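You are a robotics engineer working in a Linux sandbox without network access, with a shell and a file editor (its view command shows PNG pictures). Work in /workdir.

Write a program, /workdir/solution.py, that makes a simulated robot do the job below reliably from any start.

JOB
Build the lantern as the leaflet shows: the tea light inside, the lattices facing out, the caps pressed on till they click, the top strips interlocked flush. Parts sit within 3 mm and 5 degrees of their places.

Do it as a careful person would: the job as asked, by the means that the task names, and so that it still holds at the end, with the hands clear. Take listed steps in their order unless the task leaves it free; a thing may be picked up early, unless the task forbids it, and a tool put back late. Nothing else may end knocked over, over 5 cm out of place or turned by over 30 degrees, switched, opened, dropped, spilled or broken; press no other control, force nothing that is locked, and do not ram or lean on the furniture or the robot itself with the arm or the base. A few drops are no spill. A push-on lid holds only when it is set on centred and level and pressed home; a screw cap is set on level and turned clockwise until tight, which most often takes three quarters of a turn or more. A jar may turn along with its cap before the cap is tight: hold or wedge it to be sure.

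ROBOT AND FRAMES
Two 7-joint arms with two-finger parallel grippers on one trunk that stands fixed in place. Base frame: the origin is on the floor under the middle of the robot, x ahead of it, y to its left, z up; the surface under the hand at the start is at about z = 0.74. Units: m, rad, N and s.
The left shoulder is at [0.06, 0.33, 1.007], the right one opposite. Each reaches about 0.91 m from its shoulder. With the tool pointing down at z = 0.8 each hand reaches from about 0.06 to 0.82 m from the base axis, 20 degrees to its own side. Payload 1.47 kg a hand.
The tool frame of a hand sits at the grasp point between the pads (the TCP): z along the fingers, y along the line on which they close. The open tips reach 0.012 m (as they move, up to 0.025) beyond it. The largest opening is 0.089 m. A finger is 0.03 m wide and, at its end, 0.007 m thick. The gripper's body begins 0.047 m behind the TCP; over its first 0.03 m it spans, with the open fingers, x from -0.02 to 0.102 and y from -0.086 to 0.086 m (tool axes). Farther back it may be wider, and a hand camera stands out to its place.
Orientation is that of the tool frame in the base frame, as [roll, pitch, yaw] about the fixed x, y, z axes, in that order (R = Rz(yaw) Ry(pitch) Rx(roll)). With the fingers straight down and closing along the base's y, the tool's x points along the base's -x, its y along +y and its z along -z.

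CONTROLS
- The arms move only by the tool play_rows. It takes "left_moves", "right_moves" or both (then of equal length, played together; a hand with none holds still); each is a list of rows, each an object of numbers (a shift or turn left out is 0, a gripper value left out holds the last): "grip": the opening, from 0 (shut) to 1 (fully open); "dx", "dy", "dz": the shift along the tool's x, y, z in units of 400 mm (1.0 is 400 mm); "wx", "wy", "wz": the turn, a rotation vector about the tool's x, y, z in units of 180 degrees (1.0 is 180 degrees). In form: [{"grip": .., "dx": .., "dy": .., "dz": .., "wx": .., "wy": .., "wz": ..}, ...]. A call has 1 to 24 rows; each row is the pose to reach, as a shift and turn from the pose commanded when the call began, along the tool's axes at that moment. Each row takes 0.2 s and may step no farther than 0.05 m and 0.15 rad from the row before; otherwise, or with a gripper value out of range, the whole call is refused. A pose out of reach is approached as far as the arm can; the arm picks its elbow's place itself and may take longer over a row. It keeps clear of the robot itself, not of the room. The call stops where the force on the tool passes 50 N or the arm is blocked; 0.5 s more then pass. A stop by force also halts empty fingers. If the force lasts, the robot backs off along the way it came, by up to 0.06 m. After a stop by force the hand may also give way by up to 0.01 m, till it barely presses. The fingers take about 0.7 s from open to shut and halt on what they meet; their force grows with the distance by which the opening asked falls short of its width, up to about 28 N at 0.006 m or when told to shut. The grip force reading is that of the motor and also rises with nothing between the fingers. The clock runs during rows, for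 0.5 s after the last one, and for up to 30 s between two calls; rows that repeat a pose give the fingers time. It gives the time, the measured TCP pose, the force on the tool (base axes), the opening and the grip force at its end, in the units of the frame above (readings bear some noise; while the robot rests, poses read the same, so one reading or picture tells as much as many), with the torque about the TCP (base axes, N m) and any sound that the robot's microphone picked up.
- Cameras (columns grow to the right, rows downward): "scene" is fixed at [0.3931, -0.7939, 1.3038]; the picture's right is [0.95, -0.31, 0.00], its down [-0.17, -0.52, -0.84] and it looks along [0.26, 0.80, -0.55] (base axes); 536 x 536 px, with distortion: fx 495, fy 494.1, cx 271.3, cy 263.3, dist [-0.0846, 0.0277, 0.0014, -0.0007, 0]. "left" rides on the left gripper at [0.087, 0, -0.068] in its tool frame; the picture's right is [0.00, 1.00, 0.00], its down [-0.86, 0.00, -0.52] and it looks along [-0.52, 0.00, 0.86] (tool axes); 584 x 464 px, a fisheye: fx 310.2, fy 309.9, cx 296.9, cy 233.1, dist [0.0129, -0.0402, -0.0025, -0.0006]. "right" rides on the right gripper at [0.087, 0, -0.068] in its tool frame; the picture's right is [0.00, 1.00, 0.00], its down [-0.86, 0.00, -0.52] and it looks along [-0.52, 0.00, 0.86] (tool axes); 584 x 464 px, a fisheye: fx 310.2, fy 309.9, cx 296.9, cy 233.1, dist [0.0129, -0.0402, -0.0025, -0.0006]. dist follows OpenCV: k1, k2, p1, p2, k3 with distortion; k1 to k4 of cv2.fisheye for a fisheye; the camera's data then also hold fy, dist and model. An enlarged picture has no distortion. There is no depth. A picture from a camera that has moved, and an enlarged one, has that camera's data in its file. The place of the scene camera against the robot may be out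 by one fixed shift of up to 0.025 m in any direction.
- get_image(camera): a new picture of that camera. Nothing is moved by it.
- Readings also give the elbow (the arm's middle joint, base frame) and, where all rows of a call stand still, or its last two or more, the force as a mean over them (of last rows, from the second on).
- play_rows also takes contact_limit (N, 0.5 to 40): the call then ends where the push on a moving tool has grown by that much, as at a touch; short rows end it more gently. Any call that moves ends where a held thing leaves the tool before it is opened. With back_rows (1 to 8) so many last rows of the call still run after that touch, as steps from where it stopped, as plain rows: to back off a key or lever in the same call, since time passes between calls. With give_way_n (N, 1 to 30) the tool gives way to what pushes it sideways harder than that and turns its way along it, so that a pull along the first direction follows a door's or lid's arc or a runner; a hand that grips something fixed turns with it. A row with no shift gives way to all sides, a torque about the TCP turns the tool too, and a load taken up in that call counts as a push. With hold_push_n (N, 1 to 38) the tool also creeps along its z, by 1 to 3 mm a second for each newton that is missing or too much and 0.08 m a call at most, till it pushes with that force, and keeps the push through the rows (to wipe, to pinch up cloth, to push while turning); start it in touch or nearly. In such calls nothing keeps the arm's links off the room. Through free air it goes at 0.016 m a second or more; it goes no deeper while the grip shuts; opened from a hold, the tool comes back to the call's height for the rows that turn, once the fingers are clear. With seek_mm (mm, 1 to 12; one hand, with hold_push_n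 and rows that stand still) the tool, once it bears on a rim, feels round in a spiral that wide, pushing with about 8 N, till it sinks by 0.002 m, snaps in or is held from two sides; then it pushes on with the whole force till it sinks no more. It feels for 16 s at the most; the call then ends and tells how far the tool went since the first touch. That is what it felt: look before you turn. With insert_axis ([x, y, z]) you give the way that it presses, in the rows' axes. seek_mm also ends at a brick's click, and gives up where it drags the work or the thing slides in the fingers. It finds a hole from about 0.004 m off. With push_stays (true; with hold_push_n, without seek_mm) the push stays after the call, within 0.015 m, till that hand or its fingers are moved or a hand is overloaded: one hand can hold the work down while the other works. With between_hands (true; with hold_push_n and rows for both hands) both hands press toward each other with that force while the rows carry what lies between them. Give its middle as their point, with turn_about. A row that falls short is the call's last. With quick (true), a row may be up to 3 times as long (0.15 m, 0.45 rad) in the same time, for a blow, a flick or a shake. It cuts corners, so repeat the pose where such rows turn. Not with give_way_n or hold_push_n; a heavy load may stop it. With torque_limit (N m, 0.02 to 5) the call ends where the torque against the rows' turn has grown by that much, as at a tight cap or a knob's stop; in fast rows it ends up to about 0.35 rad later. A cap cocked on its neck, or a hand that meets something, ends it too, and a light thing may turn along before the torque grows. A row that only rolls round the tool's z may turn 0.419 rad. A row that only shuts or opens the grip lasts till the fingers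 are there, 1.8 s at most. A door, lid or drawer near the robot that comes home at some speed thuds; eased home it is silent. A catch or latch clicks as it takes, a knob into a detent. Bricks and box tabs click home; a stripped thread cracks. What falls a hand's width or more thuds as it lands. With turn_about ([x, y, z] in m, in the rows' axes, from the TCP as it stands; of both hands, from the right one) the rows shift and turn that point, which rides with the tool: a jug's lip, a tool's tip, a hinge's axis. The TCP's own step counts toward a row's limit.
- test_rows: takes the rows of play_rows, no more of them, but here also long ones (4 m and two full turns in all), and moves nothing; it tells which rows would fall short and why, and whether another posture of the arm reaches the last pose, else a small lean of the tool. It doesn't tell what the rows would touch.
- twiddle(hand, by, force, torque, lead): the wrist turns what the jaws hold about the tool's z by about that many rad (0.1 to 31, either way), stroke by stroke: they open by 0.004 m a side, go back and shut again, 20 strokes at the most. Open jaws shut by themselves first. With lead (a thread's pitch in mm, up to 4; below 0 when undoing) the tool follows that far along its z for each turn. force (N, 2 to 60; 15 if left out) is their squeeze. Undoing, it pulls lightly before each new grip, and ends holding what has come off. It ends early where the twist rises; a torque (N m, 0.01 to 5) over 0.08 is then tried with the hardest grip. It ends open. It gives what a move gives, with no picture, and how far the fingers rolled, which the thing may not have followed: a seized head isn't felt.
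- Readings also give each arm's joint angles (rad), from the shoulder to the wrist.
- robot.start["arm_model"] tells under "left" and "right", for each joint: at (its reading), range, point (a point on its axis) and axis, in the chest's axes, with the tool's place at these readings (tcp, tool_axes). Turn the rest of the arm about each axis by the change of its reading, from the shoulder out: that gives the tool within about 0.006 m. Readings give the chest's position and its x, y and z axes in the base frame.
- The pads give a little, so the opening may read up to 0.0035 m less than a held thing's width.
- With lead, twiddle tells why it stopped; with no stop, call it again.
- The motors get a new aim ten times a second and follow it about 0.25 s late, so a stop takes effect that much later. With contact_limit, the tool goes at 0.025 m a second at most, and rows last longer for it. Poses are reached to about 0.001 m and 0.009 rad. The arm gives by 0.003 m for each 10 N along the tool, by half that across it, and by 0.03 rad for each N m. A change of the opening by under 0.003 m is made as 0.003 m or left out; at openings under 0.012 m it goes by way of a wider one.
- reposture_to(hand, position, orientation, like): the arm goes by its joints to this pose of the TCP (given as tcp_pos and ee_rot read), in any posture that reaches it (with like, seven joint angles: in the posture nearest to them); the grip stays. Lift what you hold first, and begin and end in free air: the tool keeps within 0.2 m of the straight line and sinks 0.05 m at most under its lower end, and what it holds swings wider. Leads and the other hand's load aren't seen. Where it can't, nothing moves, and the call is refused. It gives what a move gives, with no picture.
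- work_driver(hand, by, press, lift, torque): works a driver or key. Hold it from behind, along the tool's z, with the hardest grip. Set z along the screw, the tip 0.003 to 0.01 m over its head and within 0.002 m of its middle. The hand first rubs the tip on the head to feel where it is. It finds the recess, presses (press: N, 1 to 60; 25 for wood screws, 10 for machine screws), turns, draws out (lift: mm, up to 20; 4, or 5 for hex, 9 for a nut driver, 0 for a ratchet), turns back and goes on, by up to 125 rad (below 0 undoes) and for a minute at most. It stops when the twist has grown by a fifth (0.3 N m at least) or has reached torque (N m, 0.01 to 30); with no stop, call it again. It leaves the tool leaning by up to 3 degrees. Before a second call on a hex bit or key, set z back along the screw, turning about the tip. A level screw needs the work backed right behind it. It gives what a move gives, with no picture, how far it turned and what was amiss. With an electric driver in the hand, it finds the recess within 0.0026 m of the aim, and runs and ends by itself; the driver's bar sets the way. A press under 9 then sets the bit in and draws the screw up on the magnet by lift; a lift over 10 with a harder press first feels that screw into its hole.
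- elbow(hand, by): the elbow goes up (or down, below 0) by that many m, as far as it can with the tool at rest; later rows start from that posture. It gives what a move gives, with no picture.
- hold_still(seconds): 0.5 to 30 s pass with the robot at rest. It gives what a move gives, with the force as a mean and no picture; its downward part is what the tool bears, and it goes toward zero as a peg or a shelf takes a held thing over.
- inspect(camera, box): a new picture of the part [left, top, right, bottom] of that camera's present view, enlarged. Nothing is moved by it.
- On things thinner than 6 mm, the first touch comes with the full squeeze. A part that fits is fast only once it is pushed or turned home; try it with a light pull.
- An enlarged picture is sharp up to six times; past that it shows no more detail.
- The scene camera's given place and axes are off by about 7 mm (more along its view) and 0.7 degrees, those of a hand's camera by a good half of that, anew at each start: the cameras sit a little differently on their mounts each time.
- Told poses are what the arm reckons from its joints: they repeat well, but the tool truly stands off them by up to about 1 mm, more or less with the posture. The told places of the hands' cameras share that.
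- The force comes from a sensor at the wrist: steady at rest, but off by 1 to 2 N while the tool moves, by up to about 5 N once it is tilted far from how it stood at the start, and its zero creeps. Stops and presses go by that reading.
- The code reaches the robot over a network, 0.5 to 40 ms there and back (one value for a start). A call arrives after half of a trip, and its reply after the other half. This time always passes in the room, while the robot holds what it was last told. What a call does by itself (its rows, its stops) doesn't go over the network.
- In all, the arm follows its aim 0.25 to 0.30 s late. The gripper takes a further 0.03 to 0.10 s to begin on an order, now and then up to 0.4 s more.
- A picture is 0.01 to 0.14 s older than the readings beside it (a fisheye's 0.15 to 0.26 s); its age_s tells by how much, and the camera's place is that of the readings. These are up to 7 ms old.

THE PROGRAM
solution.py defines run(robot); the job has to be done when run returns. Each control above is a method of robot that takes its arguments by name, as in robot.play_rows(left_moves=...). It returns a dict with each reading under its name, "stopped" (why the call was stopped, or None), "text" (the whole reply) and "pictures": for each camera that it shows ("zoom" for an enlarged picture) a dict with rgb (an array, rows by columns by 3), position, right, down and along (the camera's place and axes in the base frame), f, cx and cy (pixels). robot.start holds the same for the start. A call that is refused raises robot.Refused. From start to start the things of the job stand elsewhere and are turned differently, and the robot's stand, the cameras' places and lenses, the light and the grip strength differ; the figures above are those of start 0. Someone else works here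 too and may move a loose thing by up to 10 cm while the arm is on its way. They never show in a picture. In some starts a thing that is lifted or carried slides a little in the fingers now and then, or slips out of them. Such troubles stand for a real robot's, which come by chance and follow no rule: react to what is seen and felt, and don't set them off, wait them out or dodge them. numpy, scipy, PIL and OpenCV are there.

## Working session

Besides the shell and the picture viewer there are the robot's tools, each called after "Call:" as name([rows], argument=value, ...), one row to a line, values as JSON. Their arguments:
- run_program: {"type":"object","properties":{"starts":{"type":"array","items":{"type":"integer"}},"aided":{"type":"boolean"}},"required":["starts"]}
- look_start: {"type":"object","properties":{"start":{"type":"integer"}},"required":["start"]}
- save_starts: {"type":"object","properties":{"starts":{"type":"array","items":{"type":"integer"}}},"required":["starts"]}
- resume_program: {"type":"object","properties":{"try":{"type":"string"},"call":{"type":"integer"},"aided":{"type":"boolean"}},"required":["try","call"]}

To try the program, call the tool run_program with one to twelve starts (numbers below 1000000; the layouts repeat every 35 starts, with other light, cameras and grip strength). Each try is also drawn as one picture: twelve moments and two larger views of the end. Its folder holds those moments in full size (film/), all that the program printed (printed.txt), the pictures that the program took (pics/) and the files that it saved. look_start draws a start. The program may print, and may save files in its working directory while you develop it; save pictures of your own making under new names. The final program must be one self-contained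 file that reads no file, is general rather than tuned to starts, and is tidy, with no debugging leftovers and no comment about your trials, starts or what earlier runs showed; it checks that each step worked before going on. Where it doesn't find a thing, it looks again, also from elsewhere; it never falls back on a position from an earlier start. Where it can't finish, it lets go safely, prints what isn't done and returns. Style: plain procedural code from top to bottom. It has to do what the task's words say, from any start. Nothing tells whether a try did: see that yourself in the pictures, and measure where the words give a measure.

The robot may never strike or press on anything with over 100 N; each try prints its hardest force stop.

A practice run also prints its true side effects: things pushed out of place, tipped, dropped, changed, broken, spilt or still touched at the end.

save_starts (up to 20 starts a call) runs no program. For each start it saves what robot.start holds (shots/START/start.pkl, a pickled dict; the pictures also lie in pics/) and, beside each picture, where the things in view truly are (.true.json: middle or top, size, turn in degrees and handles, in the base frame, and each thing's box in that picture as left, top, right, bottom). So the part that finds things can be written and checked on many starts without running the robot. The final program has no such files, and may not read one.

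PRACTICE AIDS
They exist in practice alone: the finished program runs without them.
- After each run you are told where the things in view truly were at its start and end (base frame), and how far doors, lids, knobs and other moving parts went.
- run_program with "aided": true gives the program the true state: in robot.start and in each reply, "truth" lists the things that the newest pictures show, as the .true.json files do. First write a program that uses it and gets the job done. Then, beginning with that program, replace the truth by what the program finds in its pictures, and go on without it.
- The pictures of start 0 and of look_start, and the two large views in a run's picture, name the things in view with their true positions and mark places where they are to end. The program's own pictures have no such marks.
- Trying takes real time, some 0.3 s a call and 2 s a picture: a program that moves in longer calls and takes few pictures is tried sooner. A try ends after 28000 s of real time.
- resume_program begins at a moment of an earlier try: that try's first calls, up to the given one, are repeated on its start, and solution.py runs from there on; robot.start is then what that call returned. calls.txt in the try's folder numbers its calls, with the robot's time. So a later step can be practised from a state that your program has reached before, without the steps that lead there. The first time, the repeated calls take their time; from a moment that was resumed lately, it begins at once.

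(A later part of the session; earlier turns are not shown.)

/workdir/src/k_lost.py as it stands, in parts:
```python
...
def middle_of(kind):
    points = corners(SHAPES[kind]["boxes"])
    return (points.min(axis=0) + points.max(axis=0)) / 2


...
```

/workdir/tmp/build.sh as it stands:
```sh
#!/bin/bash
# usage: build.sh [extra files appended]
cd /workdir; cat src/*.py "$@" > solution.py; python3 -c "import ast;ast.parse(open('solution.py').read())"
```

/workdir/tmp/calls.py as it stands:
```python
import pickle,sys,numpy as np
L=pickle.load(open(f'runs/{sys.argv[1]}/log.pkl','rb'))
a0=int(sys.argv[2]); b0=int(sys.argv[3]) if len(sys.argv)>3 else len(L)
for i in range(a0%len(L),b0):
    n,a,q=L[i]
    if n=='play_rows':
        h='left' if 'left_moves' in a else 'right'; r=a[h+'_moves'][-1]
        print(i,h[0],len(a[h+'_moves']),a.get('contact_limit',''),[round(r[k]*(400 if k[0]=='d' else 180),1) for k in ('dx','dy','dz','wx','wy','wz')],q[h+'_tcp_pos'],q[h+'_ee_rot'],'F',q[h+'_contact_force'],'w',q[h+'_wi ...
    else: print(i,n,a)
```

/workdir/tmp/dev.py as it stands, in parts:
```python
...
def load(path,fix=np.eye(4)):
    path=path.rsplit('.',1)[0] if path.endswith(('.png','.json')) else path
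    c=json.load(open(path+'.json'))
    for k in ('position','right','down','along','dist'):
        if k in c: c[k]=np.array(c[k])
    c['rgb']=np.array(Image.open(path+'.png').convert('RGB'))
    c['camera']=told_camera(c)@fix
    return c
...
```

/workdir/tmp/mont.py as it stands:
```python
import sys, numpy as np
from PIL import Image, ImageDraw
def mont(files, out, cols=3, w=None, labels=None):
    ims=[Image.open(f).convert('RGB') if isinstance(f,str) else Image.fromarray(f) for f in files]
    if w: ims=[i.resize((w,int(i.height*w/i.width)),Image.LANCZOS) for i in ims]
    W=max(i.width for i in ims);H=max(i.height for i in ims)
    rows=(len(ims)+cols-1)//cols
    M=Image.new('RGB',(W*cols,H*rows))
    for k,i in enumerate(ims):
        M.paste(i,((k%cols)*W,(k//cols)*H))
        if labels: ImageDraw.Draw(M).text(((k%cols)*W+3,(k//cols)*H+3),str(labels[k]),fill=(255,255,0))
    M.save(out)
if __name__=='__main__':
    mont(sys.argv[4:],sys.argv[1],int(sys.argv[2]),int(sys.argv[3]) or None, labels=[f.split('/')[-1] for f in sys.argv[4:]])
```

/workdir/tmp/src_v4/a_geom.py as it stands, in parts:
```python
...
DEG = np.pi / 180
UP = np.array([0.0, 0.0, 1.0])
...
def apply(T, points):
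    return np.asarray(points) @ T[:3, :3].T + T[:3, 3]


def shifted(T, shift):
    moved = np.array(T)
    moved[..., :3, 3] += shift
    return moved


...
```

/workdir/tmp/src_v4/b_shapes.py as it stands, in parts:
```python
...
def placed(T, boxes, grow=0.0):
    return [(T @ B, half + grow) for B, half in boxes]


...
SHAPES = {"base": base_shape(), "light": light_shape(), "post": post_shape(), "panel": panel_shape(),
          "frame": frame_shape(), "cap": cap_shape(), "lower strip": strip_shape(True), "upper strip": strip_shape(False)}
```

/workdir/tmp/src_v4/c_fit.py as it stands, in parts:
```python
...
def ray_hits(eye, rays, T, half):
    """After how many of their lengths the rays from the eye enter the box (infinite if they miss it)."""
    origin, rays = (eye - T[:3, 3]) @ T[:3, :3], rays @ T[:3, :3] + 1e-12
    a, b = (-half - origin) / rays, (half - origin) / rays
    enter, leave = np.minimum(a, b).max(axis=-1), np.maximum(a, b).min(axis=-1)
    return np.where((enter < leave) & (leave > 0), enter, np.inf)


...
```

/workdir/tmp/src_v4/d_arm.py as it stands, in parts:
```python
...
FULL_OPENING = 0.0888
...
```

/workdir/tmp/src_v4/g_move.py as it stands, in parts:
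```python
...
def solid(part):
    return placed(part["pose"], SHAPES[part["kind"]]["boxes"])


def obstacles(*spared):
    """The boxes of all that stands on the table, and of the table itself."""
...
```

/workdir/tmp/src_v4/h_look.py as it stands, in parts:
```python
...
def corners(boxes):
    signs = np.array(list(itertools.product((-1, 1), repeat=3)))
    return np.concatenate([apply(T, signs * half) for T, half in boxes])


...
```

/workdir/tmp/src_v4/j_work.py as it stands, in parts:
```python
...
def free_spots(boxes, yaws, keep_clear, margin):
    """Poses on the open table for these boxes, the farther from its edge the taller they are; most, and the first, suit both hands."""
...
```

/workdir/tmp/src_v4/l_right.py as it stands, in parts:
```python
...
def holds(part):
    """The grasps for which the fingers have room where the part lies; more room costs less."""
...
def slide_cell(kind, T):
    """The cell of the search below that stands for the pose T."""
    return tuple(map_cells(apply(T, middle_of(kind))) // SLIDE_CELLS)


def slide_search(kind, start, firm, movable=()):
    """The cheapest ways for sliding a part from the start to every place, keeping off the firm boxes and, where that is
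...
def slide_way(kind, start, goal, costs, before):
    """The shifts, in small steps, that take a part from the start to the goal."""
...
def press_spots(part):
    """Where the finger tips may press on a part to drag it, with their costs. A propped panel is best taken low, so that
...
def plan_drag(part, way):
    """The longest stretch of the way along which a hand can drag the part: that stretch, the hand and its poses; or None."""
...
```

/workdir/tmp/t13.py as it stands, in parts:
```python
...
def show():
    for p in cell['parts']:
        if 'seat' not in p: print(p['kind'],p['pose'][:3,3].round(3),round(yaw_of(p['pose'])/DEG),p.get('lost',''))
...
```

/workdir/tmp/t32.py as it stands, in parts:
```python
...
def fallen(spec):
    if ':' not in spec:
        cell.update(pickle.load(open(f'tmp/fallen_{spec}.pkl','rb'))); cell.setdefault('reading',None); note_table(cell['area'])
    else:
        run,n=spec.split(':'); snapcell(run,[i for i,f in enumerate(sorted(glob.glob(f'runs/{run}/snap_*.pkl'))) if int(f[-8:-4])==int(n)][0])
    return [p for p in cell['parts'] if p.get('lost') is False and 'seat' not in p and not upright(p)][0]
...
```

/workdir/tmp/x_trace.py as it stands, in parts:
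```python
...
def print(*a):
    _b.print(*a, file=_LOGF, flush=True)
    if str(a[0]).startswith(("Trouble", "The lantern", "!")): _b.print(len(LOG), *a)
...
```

```bash
cd /workdir && grep -n -E "spots|^Trouble|#.*post" runs/032_start144/trace.txt | awk -F: '$1>75' | cut -c1-130 | head -24; ls runs/032_start144/ov_* | tail -3; grep -n -A14 "aside panel left 1.33" runs/032_start143/trace.txt | cut -c1-130; python3 tmp/calls.py 032_start143 503 525 | cut -c1-210
```

```text
79:    #21 post m=0.86 [ 1.42  1.24 -1.05  0.02 -0.08 -0.2 ]
82:    #22 post m=0.96 [-0.47  0.65 -0.33  0.46  0.76 -0.04]
85:    #23 post m=0.95 [-0.57  0.76 -0.29  0.37  0.75 -0.03]
89:    #24 post m=0.94 [ 0.37 -0.24 -1.41  0.05  0.01  0.18]
93:    #25 post m=0.93 [ 1.01  1.65 -1.26  0.08 -0.03 -0.08]
96:    #26 post m=0.94 [-0.43  0.65 -1.55  0.1   0.63  0.04]
99:    #27 post m=0.90 [-0.35  0.72 -1.52  0.04  0.71  0.03]
103:    #28 post m=0.93 [-0.44  0.54 -1.3  -0.05 -0.18  0.09]
107:    #29 post m=0.93 [ 1.14  1.45 -0.26 -0.08  0.02 -0.04]
110:Trouble: the post is not in the fingers
113:  spots [[0.88, 0.044, 0.808], [0.944, 0.28, 0.917], [0.816, -0.673, 0.884]] [7.05 5.   2.26]
120:    #30 post m=0.70 [ 0.  0.  0. -0. -0. -0.]
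121:    #31 post m=0.70 [ 0.  0.  0. -0. -0. -0.]
122:    #32 post m=0.70 [ 0.  0.  0. -0. -0. -0.]
123:    #33 post m=0.70 [ 0.  0.  0. -0. -0. -0.]
126:    #34 post m=0.68 [-0.  0. -0.  0.  0.  0.]
127:    #35 post m=0.68 [-0.  0. -0.  0.  0.  0.]
128:    #36 post m=0.68 [-0.  0. -0.  0.  0.  0.]
129:    #37 post m=0.68 [-0.  0. -0.  0.  0.  0.]
132:    #38 post m=0.62 [ 0. -0.  0. -0.  0.  0.]
133:    #39 post m=0.62 [ 0. -0.  0. -0.  0.  0.]
134:    #40 post m=0.62 [ 0. -0.  0. -0.  0.  0.]
135:    #41 post m=0.62 [ 0. -0.  0. -0.  0.  0.]
139:    #42 post m=0.61 [-0.  0.  0. -0.  0.  0.]
runs/032_start144/ov_091.jpg
runs/032_start144/ov_092.jpg
runs/032_start144/ov_093.jpg
298:aside panel left 1.33 [0.29 0.18] [ 0.5  -0.31] [-1. -0.  0.]
299-    #79 panel m=0.81 [-1.37 -0.33  0.15 -0.5  -0.56  0.08]
300-  width 0.0069 [0.4, 1.2, 4.0] 27.1 [-0.87  0.23 -1.22 -3.48 -7.79 -7.46]
301-Trouble: no free way for the left hand
302-== call 510 step t=1215 wall=1397
303-drag panel right 7 [0.341, 0.131] [-0.031, 0.049, 0.0] -1.0
304-  unwind left [-2.11  1.03  2.25  1.73 -0.82  2.04  0.7 ] 1.0
305-  unwind right [-2.41  0.8   2.22  1.86 -0.63  1.79  0.53] 1.0
306-  filling -0.52 15
307-  fits [ 0.7   0.7   0.69  0.68  0.15  0.09  0.   -0.4 ] [ 0.69 -0.5  -0.52  0.7   0.15]
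308-    #80 panel m=0.70 [ 0. -0.  0. -0.  0.  0.]
309-    #81 panel m=0.70 [ 0. -0.  0. -0.  0.  0.]
310-    #82 panel m=0.70 [ 0. -0.  0. -0.  0.  0.]
311-    #83 panel m=0.70 [ 0. -0.  0. -0.  0.  0.]
312-  unwind right [-1.45 -0.37  0.52  1.91  0.18  1.55 -0.27] 1.0
503 l 24  [-201.9, 180.9, 171.3, 36.9, -4.9, 114.3] [0.2925, 0.3315, 0.9482] [-2.902, 0.499, -1.29] F [1.1, 0.7, -0.4] w 0.0496  
504 l 22  [272.9, 105.1, 31.4, -14.1, -27.3, 99.6] [0.2604, 0.1006, 0.7701] [2.136, 0.176, 3.062] F [1.3, 1.0, -0.9] w 0.0496  
505 inspect {'camera': 'left', 'box': [177, 242, 398, 464]}
506 l 2  [2.7, -1.4, 8.2, 0.3, -0.9, 0.0] [0.2594, 0.1069, 0.7644] [2.143, 0.183, 3.049] F [1.0, 1.2, -0.9] w 0.0496  
507 l 6 5 [0.0, 0.0, 30.0, 0.0, 0.0, 0.0] [0.2645, 0.1314, 0.7482] [2.143, 0.183, 3.049] F [1.1, 1.0, -0.8] w 0.0496  
508 l 1  [0.0, 0.0, 0.0, 0.0, 0.0, 0.0] [0.2652, 0.1315, 0.7496] [2.135, 0.194, 3.046] F [0.4, 1.2, 4.0] w 0.0069  
509 l 11 10 [-9.9, 45.1, -28.9, 0.0, 0.0, 0.0] [0.2646, 0.1314, 0.803] [2.138, 0.181, 3.047] F [1.1, 1.1, -1.2] w 0.0056  
510 l 6  [6.6, -34.6, 17.2, -27.1, -4.8, 1.6] [0.2649, 0.1276, 0.7664] [1.681, 0.185, 2.964] F [0.8, 1.5, -1.0] w 0.0056  
511 l 6 4 [4.8, -25.5, 2.3, 0.0, 0.0, 0.0] [0.2649, 0.1278, 0.7664] [1.683, 0.185, 2.964] F [0.8, 1.4, -1.0] w 0.0056  ["left hand out of reach, approached as far as the arm can: row 1 (row 1: the arm would mee
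512 l 1  [0.0, 0.0, 0.0, 0.0, 0.0, 0.0] [0.2649, 0.1278, 0.7664] [1.683, 0.185, 2.964] F [0.7, 1.4, -0.8] w 0.02  
513 l 5  [-0.1, 0.8, -40.0, 0.0, 0.0, 0.0] [0.2564, 0.0885, 0.7713] [1.683, 0.185, 2.964] F [0.9, 1.5, -0.9] w 0.02  
514 l 24  [-10.8, 223.2, 214.3, 29.0, 52.6, -94.7] [0.2741, 0.3273, 0.9687] [-2.895, 0.482, -1.304] F [0.9, 0.7, -0.5] w 0.02  
515 l 24  [-305.3, -132.5, 1.2, -38.2, 4.3, -114.9] [0.3318, 0.6069, 1.1388] [3.13, 0.019, 0.702] F [1.3, 0.3, 0.4] w 0.02  
516 l 1  [0.0, 0.0, 0.0, 0.0, 0.0, 0.0] [0.332, 0.6065, 1.1386] [3.131, 0.016, 0.7] F [0.6, 0.0, 0.6] w 0.02  
517 reposture_to {'hand': 'left', 'position': [0.33, 0.6, 1.12], 'orientation': [3.141592653589793, 0.0, 0.7000000000000002], 'like': [0.0, -0.40000000000000013, 0.6499999999999999, 1.9, 0.2500000000000001, 1.5
518 r 21  [-462.9, -565.9, 307.9, -0.1, -0.1, -10.1] [0.3404, 0.1323, 0.8132] [3.14, 0.002, -0.523] F [-0.4, -0.8, -0.1] w 0.0  
519 r 14 3 [0.0, -0.0, 40.0, 0.0, 0.0, 0.0] [0.3404, 0.1322, 0.7856] [3.14, 0.002, -0.525] F [-0.6, -0.7, 0.5] w 0.0  ["stopped in row 12 (right hand): the force on the tool changed by as much as was asked; the
520 r 6 15 [-47.7, -18.8, 0.0, -0.1, -0.1, 0.1] [0.308, 0.1714, 0.7736] [3.138, 0.002, -0.523] F [-0.4, -0.7, -0.1] w 0.0  
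521 r 1 15 [-4.8, -8.4, -0.0, 0.0, 0.0, 0.0] [0.3092, 0.1818, 0.7702] [-3.142, 0.002, -0.525] F [-0.7, -2.0, 3.9] w 0.0  
522 r 5  [-0.1, 0.1, -40.0, 0.0, 0.0, 0.0] [0.3089, 0.1807, 0.808] [-3.142, 0.004, -0.525] F [-0.6, -0.6, 0.0] w 0.0  ['heard: thud, thud']
523 r 21  [-28.1, -28.6, -73.0, -0.1, 0.2, -135.1] [0.2987, 0.22, 0.8816] [-3.14, -0.007, 1.836] F [-0.6, -0.8, -0.1] w 0.0888  
524 r 23  [-797.8, -185.1, -243.7, -0.5, -0.0, 145.3] [0.3266, -0.5996, 1.1228] [-3.14, -0.003, -0.698] F [-0.8, -0.6, 0.1] w 0.0888  
```

```bash
cd /workdir && python3 tmp/mont.py tmp/m.png 4 420 runs/032_start143/ov_07[5-9].jpg runs/032_start144/ov_09[1-3].jpg;  python3 tmp/calls.py 032_start143 510 511 | cut -c1-430
```

```text
510 l 6  [6.6, -34.6, 17.2, -27.1, -4.8, 1.6] [0.2649, 0.1276, 0.7664] [1.681, 0.185, 2.964] F [0.8, 1.5, -1.0] w 0.0056  
```

View /workdir/tmp/m.png

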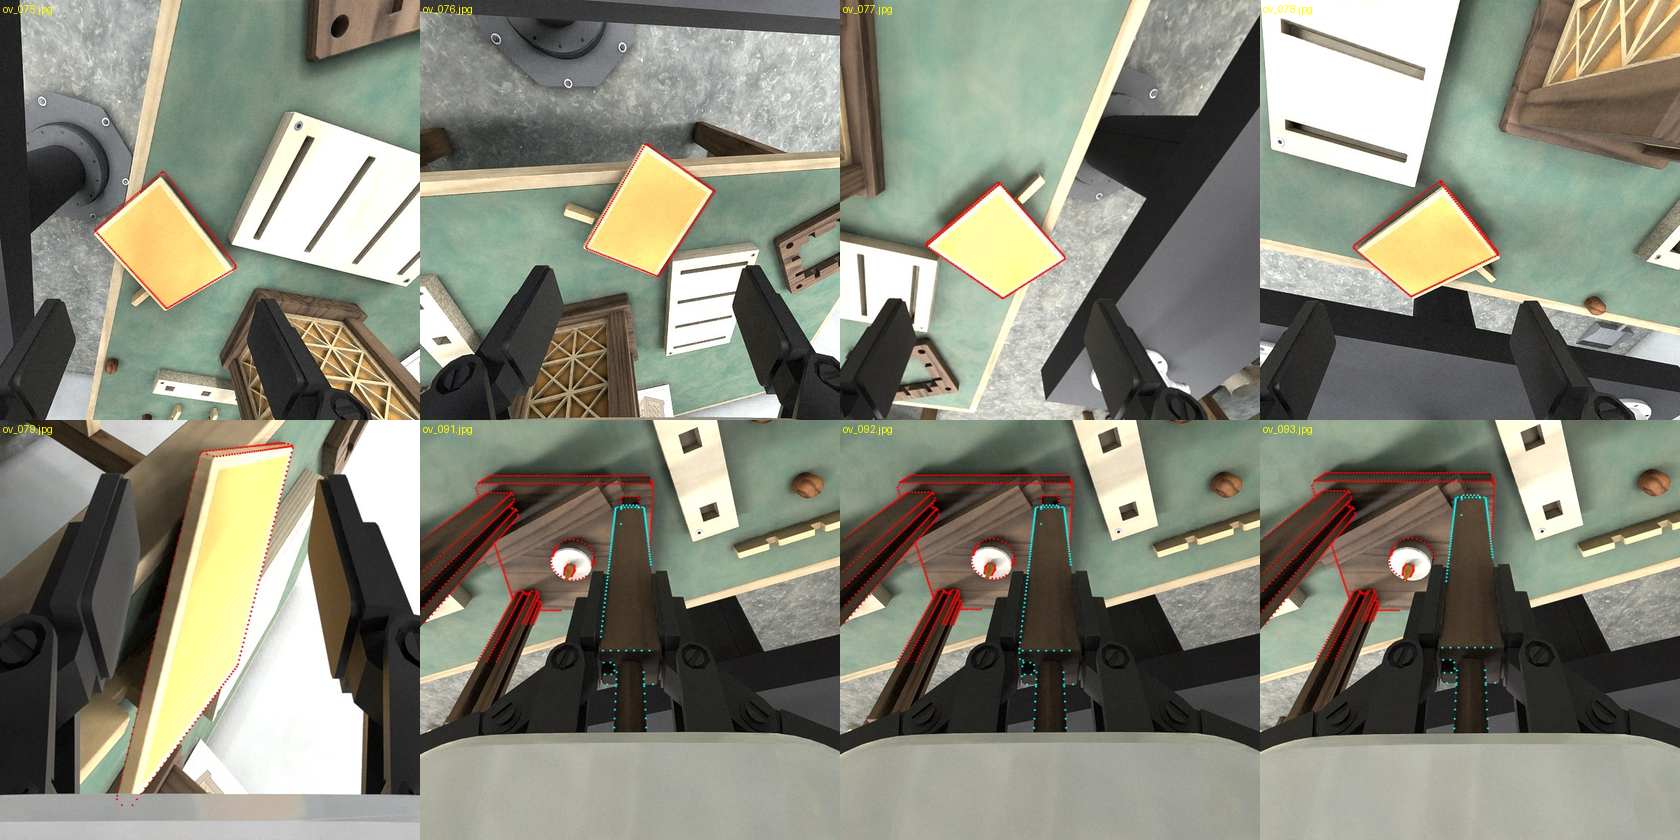

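```bash
cd /workdir && for s in 145 147; do echo "== $s"; grep -E "^(!|Trouble|found|aside|drag |panel |  touched|  pin|  down|  lattice)" runs/032_start$s/trace.txt | awk '/^! dropped panel/{f=1} f' | cut -c1-110 | head -70 | awk '/^  down/{printf "%s;", $3; next} /^  lattice/{printf "L(%s %s %s %s) ", $2,$3,$4,$5; next} {print}'; done
```

```text
== 145
! dropped panel 3 16 [0.68 0.26 1.03]
Trouble: the panel is not in the fingers
L(431 1453 0 0) found panel 0.96 [0.7205, 0.2776, 0.762] [-0.01 -1.    0.01] True
panel left -0.0 3
-1.4;panel left -0.0 0
0.4;panel left -0.0 2
-0.5;aside frame left -0.0 [0.72 0.47] [0.74 0.05] [0. 0. 1.]
drag panel left 39 [0.72, 0.278] [-0.032, 0.304, 0.0] -0.9553364891256059
L(483 780 0 0) found panel 1.05 [0.7769, 0.4168, 0.7432] [ 0. -1.  0.] False
drag panel left 22 [0.777, 0.417] [-0.089, 0.165, 0.0] -0.9553364891256059
L(0 0 501 780) found panel 1.05 [0.7725, 0.4321, 0.7432] [ 0. -1.  0.] False
drag panel left 20 [0.772, 0.432] [-0.084, 0.15, 0.0] -0.9553364891256059
L(0 0 509 780) found panel 1.05 [0.7534, 0.4576, 0.7432] [ 0. -1.  0.] False
drag panel left 16 [0.753, 0.458] [-0.065, 0.124, 0.0] -1.0
L(0 0 405 780) found panel 1.05 [0.7163, 0.5482, 0.7432] [ 0. -1.  0.] False
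drag panel left 5 [0.716, 0.548] [-0.028, 0.034, 0.0] -1.0
L(447 780 0 0) found panel 1.05 [0.6869, 0.5835, 0.7432] [-0. -1.  0.] False
aside panel left 1.28 [0.75 0.59] [0.54 0.39] [0. 0. 1.]
L(0 0 -450 780) found panel 1.0 [0.5377, 0.3347, 0.7614] [0.01 1.   0.01] True
drag panel left 22 [0.538, 0.335] [-0.13, 0.087, 0.0] -1.0
L(0 0 -447 780) found panel 1.04 [0.444, 0.3997, 0.7432] [0. 1. 0.] False
drag panel left 5 [0.444, 0.4] [-0.036, 0.002, 0.0] -0.9999999999999998
L(0 0 -448 780) found panel 1.04 [0.4082, 0.4043, 0.7432] [-0.  1.  0.] False
aside panel left 1.2 [0.4  0.47] [ 0.56 -0.17] [-0.  0. -1.]
L(0 0 -446 780) found panel 1.0 [0.6241, -0.165, 0.7569] [-0.08  0.98  0.18] True
aside lower strip right 0.0 [ 0.56 -0.32] [0.44 0.21] [0. 0. 1.]
aside cap left -0.0 [ 0.49 -0.19] [0.46 0.31] [0. 0. 1.]
aside cap right -0.0 [ 0.52 -0.15] [ 0.46 -0.37] [0. 0. 1.]
aside cap right -0.0 [ 0.46 -0.1 ] [ 0.52 -0.31] [0. 0. 1.]
drag panel left 28 [0.624, -0.165] [-0.216, 0.007, 0.0] -0.9553364891256059
L(0 0 -450 780) found panel 1.05 [0.4249, -0.1636, 0.7432] [-0.  1.  0.] False
found upper strip 0.96 [0.6199, -0.1873, 0.7442] [ 0. -1. -0.] False
aside panel right 1.28 [ 0.36 -0.17] [ 0.5  -0.17] [-0.  0. -1.]
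L(0 0 424 780) found panel 1.05 [0.4294, -0.1693, 0.7432] [-0. -1.  0.] False
aside panel right 1.33 [ 0.37 -0.17] [ 0.5  -0.17] [-0.  0. -1.]
L(-102 195 103 195) found panel 1.03 [0.501, -0.1673, 0.8022] [-0.  0.  1.] False
panel left -0.0 1
  pin touched
Trouble: the panel does not go into its place
panel left -0.0 1
Trouble: the panel is not in the fingers
L(-912 1799 0 0) found panel 1.05 [0.4372, -0.061, 0.7432] [-0.  1.  0.] False
drag panel right 4 [0.437, -0.061] [-0.029, 0.003, 0.0] -1.0
L(0 0 -451 780) found panel 1.05 [0.414, -0.0566, 0.7432] [-0.  1.  0.] False
aside panel right 1.28 [0.41 0.01] [ 0.5  -0.17] [-0.  0. -1.]
L(0 0 -444 780) found panel 1.05 [0.4295, -0.1648, 0.7432] [-0.  1.  0.] False
aside panel right 1.33 [ 0.37 -0.16] [ 0.5  -0.17] [-0.  0. -1.]
L(0 0 -444 780) found panel 1.0 [0.5754, -0.16, 0.7468] [-0.04  1.    0.06] True
drag panel right 22 [0.575, -0.16] [-0.167, 0.002, 0.0] -1.0
L(0 0 -447 780) == 147
! dropped panel 4 38 [0.53 0.32 1.05]
Trouble: the panel is not in the fingers
L(380 1241 0 0) found panel 0.93 [0.53, 0.3287, 0.7607] [-0.02 -1.    0.01] True
drag panel left 16 [0.53, 0.329] [-0.122, -0.007, 0.0] -1.0
L(0 0 339 596) found panel 0.77 [0.4789, 0.3269, 0.7437] [-0. -1.  0.] False
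drag panel left 9 [0.479, 0.327] [-0.071, -0.005, 0.0] -1.0
L(0 0 506 780) found panel 0.96 [0.4707, 0.3249, 0.7539] [ 0.04 -0.99  0.16] False
drag panel left 8 [0.471, 0.325] [-0.063, -0.003, 0.0] -1.0
L(0 0 504 780) found panel 0.95 [0.4714, 0.3267, 0.7538] [ 0.03 -0.98  0.18] False
drag panel left 9 [0.471, 0.327] [-0.063, -0.005, 0.0] -1.0
L(0 0 439 780) found panel 0.89 [0.4641, 0.325, 0.7556] [ 0.03 -0.98  0.17] False
drag panel left 8 [0.464, 0.325] [-0.056, -0.003, 0.0] -1.0
L(509 780 0 0) found panel 0.92 [0.4565, 0.3237, 0.755] [ 0.04 -0.99  0.15] True
drag panel left 7 [0.457, 0.324] [-0.049, -0.002, 0.0] -1.0
L(0 0 419 780) found panel 1.05 [0.4424, 0.3241, 0.7437] [-0. -1.  0.] False
drag panel left 5 [0.442, 0.324] [-0.034, -0.002, 0.0] -1.0
L(451 780 0 0) found panel 1.05 [0.408, 0.3224, 0.7437] [-0. -1.  0.] False
aside panel left 1.2 [0.47 0.32] [0.66 0.09] [0. 0. 1.]
L(0 0 -424 780) found panel 0.98 [0.6369, 0.085, 0.755] [0.07 0.98 0.19] True
drag panel left 50 [0.637, 0.085] [-0.229, 0.177, 0.0] -0.8253356149096782
L(0 0 -314 576) found panel 1.05 [0.5611, 0.1924, 0.7437] [-0.  1.  0.] False
Trouble: the fingers get no hold of the panel
Trouble: the fingers get no hold of the panel
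Trouble: the fingers get no hold of the panel
Trouble: the fingers get no hold of the panel
Trouble: the fingers get no hold of the panel
```

```bash
cd /workdir && cat > tmp/t38.py <<'E'
exec(open('tmp/t13.py').read())
import re
for run in sys.argv[1:]:
    L=pickle.load(open(f'runs/{run}/log.pkl','rb'))
    for k,(n,a,q) in enumerate(L):
        if n!='play_rows' or k<4: continue
        h='left' if 'left_moves' in a else 'right'
        g=a[h+'_moves'][0].get('grip')
        if g and 0.011<g*FULL_OPENING<0.0135 and len(a[h+'_moves'])==1:
            print('==',run,k)
            for j in range(k-2,k+3):
                n2,a2,q2=L[j]
                if n2!='play_rows': continue
                R=Rotation.from_euler('xyz',q2[h+'_ee_rot']).as_matrix()
                print('  ',j,(np.array(q2[h+'_tcp_pos'])*1000).round(1),'y.z %.2f deg'%(np.arcsin(R[2,1])/DEG),'z.z %.2f'%R[2,2],q2[h+'_contact_force'],q2[h+'_moment'],q2[h+'_width'],q2.get('heard') or '',(q2['stopped'] or '')[:17])
E
python3 tmp/t38.py 032_start145 032_start147 032_start143 032_start156 | cut -c1-150; grep -A4 "^aside panel" runs/032_start145/trace.txt | grep -E "#|width" | cut -c1-120
```

```text
== 032_start145 381
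   379 [591.  391.2 871.7] y.z -0.08 deg z.z -0.87 [0.1, -0.4, 1.1] [0.05, -0.1, -0.02] 0.006  
   380 [591.2 391.1 862.1] y.z 0.03 deg z.z -0.87 [0.0, -0.7, 1.4] [0.1, -0.05, -0.03] 0.006  stopped in row 4 
   381 [591.2 390.9 862.1] y.z -0.02 deg z.z -0.87 [0.3, -0.6, 1.2] [0.1, -0.06, -0.04] 0.012  
   382 [591.2 391.  862.1] y.z -0.02 deg z.z -0.87 [0.3, -0.6, 1.2] [0.1, -0.06, -0.05] 0.02  
   383 [610.9 391.  896.8] y.z -0.02 deg z.z -0.87 [0.1, -0.6, 1.2] [0.09, -0.07, -0.05] 0.02  
== 032_start145 447
   445 [ 561.6 -127.6  879.6] y.z 0.09 deg z.z -0.98 [0.9, 0.5, 0.8] [-0.03, 0.15, -0.04] 0.006  
   446 [ 561.9 -127.9  868.5] y.z 0.09 deg z.z -0.98 [0.7, 0.4, 1.2] [-0.04, 0.11, -0.01] 0.006  stopped in row 4 
   447 [ 561.9 -127.9  868.4] y.z 0.09 deg z.z -0.98 [0.7, 0.5, 1.1] [-0.03, 0.13, -0.01] 0.012  
   448 [ 561.9 -127.9  868.5] y.z 0.09 deg z.z -0.98 [0.7, 0.5, 1.0] [-0.04, 0.13, -0.01] 0.02  
   449 [ 561.3 -120.5  907.9] y.z 0.09 deg z.z -0.98 [0.9, 0.5, 0.9] [-0.03, 0.15, -0.02] 0.02  
== 032_start145 574
   572 [ 501.7 -212.9  880.2] y.z 0.10 deg z.z -0.50 [0.7, 0.5, -0.4] [-0.04, 0.05, 0.12] 0.006  
   573 [ 501.6 -212.6  868.7] y.z 0.10 deg z.z -0.50 [0.4, 0.5, 0.3] [-0.05, 0.05, 0.11] 0.006  stopped in row 4 
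   574 [ 501.6 -212.6  868.6] y.z 0.10 deg z.z -0.50 [0.5, 0.5, -0.1] [-0.04, 0.03, 0.1] 0.012  
   575 [ 501.6 -212.6  868.7] y.z 0.10 deg z.z -0.50 [0.6, 0.6, -0.1] [-0.06, 0.03, 0.11] 0.02  
   576 [ 501.6 -247.2  888.5] y.z 0.10 deg z.z -0.50 [0.5, 0.5, -0.1] [-0.04, 0.03, 0.09] 0.02 thud 
== 032_start145 601
   599 [ 500.3 -210.1  884.4] y.z -0.02 deg z.z -0.50 [0.6, 0.6, -0.1] [-0.09, 0.04, 0.11] 0.006  
   600 [ 500.6 -210.3  872. ] y.z 0.05 deg z.z -0.50 [0.6, 0.4, -0.2] [-0.06, 0.04, 0.12] 0.006  stopped in row 4 
   601 [ 500.8 -210.4  872.2] y.z -0.02 deg z.z -0.50 [0.7, 0.5, 0.1] [-0.07, 0.04, 0.12] 0.012  
   602 [ 500.7 -210.4  872.2] y.z -0.02 deg z.z -0.50 [0.6, 0.5, 0.1] [-0.06, 0.04, 0.11] 0.02  
   603 [ 500.6 -245.4  892.5] y.z -0.02 deg z.z -0.50 [0.6, 0.7, -0.3] [-0.02, 0.04, 0.1] 0.02  
== 032_start145 746
   744 [ 500.3 -219.1  878.5] y.z 0.09 deg z.z -0.98 [0.0, 1.0, -0.1] [-0.16, 0.02, -0.01] 0.006  
   745 [ 501.  -219.   864.8] y.z 0.09 deg z.z -0.98 [-0.2, 0.9, 0.8] [-0.17, 0.02, -0.01] 0.006  stopped in row 4 
   746 [ 500.9 -219.   864.8] y.z 0.09 deg z.z -0.98 [0.0, 0.9, 0.2] [-0.14, 0.01, -0.01] 0.012  
   747 [ 500.  -219.6  864.9] y.z 0.09 deg z.z -0.98 [0.0, 0.9, 0.2] [-0.15, 0.02, -0.01] 0.02  
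   748 [ 499.9 -226.5  904.3] y.z 0.20 deg z.z -0.98 [-0.1, 0.9, 0.2] [-0.14, 0.01, -0.02] 0.02 thud 
== 032_start145 773
   771 [ 501.1 -208.2  881.7] y.z -0.19 deg z.z -0.50 [0.8, 1.0, 0.0] [-0.12, 0.06, 0.12] 0.006  
   772 [ 501.3 -207.8  873.1] y.z -0.19 deg z.z -0.50 [0.5, 0.9, -0.1] [-0.1, 0.05, 0.09] 0.006  stopped in row 4 
   773 [ 501.3 -208.   873.5] y.z -0.01 deg z.z -0.50 [0.7, 1.0, 0.2] [-0.1, 0.06, 0.12] 0.012  
   774 [ 501.4 -208.   873.5] y.z -0.05 deg z.z -0.50 [0.7, 1.1, 0.2] [-0.12, 0.06, 0.12] 0.02  
   775 [ 501.3 -243.1  893.2] y.z -0.05 deg z.z -0.50 [0.6, 0.9, 0.1] [-0.09, 0.05, 0.1] 0.02 thud 
== 032_start147 504
   502 [658.6 137.4 873.7] y.z 0.05 deg z.z -0.50 [-0.3, 0.5, -1.2] [-0.16, -0.03, 0.06] 0.0061  
   503 [658.5 137.1 862.6] y.z 0.10 deg z.z -0.50 [-0.3, 0.0, 0.0] [-0.17, -0.02, 0.06] 0.0061  stopped in row 4 
   504 [658.5 137.3 862.4] y.z 0.05 deg z.z -0.50 [-0.2, 0.5, -0.5] [-0.12, -0.03, 0.05] 0.0119  
   505 [658.5 137.3 862.4] y.z 0.05 deg z.z -0.50 [-0.3, 0.6, -0.7] [-0.15, -0.02, 0.06] 0.02  
   506 [659.  171.9 883.2] y.z 0.05 deg z.z -0.50 [-0.2, 0.5, -0.9] [-0.16, -0.03, 0.04] 0.02  
== 032_start143 418
   416 [400.2  96.2 875.5] y.z -0.13 deg z.z -0.64 [-1.5, -0.6, 2.3] [0.36, -0.12, 0.2] 0.006  
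   417 [400.7  95.8 858. ] y.z -0.06 deg z.z -0.64 [-1.4, -0.5, 2.3] [0.35, -0.1, 0.18] 0.006  
   418 [400.6  95.9 857.9] y.z -0.06 deg z.z -0.64 [-1.4, -0.5, 2.5] [0.34, -0.1, 0.19] 0.012  
   419 [400.6  95.9 857.9] y.z -0.06 deg z.z -0.64 [-1.5, -0.6, 2.4] [0.35, -0.11, 0.19] 0.02  
   420 [400.5 126.4 883. ] y.z -0.13 deg z.z -0.64 [-1.4, -0.6, 2.2] [0.3, -0.11, 0.19] 0.02  
== 032_start156 376
   374 [ 520.5 -110.8  788. ] y.z -0.07 deg z.z -0.79 [0.2, -0.2, 0.1] [-0.02, 0.06, 0.04] 0.006  
   375 [ 520.8 -111.4  778.6] y.z -0.03 deg z.z -0.79 [0.1, -0.3, 0.1] [0.0, 0.05, 0.05] 0.006  stopped in row 4 
   376 [ 520.4 -110.4  779.5] y.z -0.07 deg z.z -0.79 [0.7, -0.2, 0.4] [-0.01, 0.11, 0.08] 0.012  
   377 [ 520.4 -110.4  779.5] y.z -0.07 deg z.z -0.79 [0.6, -0.2, 0.3] [0.0, 0.09, 0.08] 0.02  
   378 [ 503.  -128.6  810.1] y.z -0.07 deg z.z -0.79 [0.5, -0.2, 0.3] [0.0, 0.09, 0.06] 0.02  
    #77 panel m=0.96 [-0.14 -1.    1.04 -0.01  0.05 -0.  ]
  width 0.016 [1.9, 0.6, 5.3] 27.8 [  1.54   3.23  -1.1  -22.49  -0.65   0.34]
    #78 panel m=0.94 [-0.55  0.92  0.41  0.09 -0.02 -0.09]
    #91 panel m=0.96 [-1.53  1.26 -0.1   0.11  0.02 -0.02]
  width 0.0145 [1.3, 1.7, 5.9] 27.9 [ -0.1    1.63  -1.67 -15.5    2.41  10.02]
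    #92 panel m=0.97 [ 0.87  1.29  2.07 -0.17 -0.06 -0.06]
    #111 panel m=1.00 [-1.29 -0.91 -2.96  0.01  0.15 -0.17]
  width 0.016 [-2.6, 0.0, 3.7] 28.0 [  0.08   2.41  -0.97 -17.5    0.08   7.85]
    #112 panel m=1.00 [ 1.4   0.52  0.15 -0.03  0.02 -0.21]
    #117 panel m=1.00 [ 0.8   1.09 -0.76 -0.06  0.06 -0.16]
  width 0.0155 [-2.2, 0.6, 3.6] 27.4 [  0.87   2.69  -0.82 -26.49   2.88   4.14]
    #118 panel m=1.00 [ 1.43  0.53 -0.02 -0.14  0.04 -0.17]
    #148 panel m=0.93 [-1.02 -1.32  1.59 -0.2   0.13 -0.18]
  width 0.0147 [-2.4, 0.8, 2.8] 27.7 [  0.62   2.78  -0.5  -20.49  -3.04   3.83]
    #149 panel m=1.00 [ 0.3   0.46  2.14 -0.   -0.05  0.18]
    #154 panel m=1.00 [-4.66 -1.72 -0.86 -0.03  0.16 -0.1 ]
  width 0.016 [-2.2, 0.5, 4.4] 27.9 [  0.08   3.27  -1.07 -17.49   1.88   2.4 ]
    #155 panel m=0.99 [ 0.9   0.38 -3.11 -0.09  0.23  0.06]
```

```bash
cd /workdir && ls runs/032_start142/snap_* runs/032_start155/snap_* runs/032_start160/snap_* runs/032_start147/snap_* | sed 's/runs.032_//; s/.snap_/:/; s/.pkl//' | tr '\n' ' '; cat > tmp/t39.py <<'E'
exec(open('tmp/t32.py').read().split("if __name__")[0])
PART=fallen(sys.argv[1]); show(); part=PART
print('holds',len(holds(part)))
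kind, start, others = part["kind"], part["pose"], obstacles(part)[1:]
search = slide_search(kind, start, others)
lying = shifted(start, -np.r_[apply(start, middle_of(kind))[:2], corners(solid(part))[:, 2].min()])
for margin in (0.026, 0.008):
    goals = free_spots(placed(lying, SHAPES[kind]["boxes"]), [0], others, margin) @ lying
    costs = [search[0][slide_cell(kind, goal)] + 0.1 * k / len(goals) for k, goal in enumerate(goals)]
    for k in np.argsort(costs)[:3]:
        way=slide_way(kind, start, goals[k], *search); print(costs[k],way[-1],len(way),plan_drag(part,way) is not None)
spot=press_spots(part)[0][1]; print(spot, spot[2] + 0.2 - min(ray_hits(spot + UP * 0.2, -UP, *B) for B in solid(part)))
E
bash tmp/build.sh; timeout 300 python3 tmp/t39.py 032_start142:174
```

```text
start142:0004 start142:0037 start142:0055 start142:0064 start142:0140 start142:0157 start142:0174 start147:0004 start147:0037 start147:0091 start147:0107 start147:0122 start147:0131 start147:0208 start147:0232 start147:0249 start147:0265 start147:0283 start147:0301 start147:0323 start147:0332 start147:0392 start147:0406 start147:0421 start147:0441 start147:0456 start147:0474 start147:0492 start147:0521 start147:0547 start155:0004 start155:0044 start155:0066 start155:0083 start155:0103 start155:0119 start155:0128 start155:0175 start160:0004 start160:0037 start160:0058 start160:0070 start160:0119 start160:0124 start160:0129 post [0.55 0.12 0.75] -85 False
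panel [0.48 0.38 0.75] -90 
panel [0.54 0.38 0.75] -90 
panel [0.6  0.38 0.75] -90 
panel [0.66 0.38 0.75] -90 
base [0.46 0.18 0.74] 1 
frame [0.46 0.57 0.74] -30 
upper strip [ 0.75 -0.02  0.74] -90 
upper strip [ 0.48 -0.09  0.74] 88 
lower strip [ 0.82 -0.26  0.74] 22 
lower strip [ 0.44 -0.23  0.74] -3 
cap [ 0.55 -0.15  0.74] 0 
cap [0.79 0.05 0.74] 0 
cap [ 0.7  -0.19  0.74] 0 
cap [0.42 0.   0.74] 0 
holds 0
0.048011769912140484 [0.03 0.   0.  ] 5 False
0.049461913501260335 [ 0.03 -0.02  0.  ] 5 False
0.06175896155481053 [0.03 0.02 0.  ] 5 False
0.0461027504957706 [0.01 0.   0.  ] 2 False
0.05272980617105115 [ 0.01 -0.02  0.  ] 3 False
0.07221142567806131 [0.03 0.   0.  ] 5 False
[0.55 0.19 0.75] 0.7557949049792295
```

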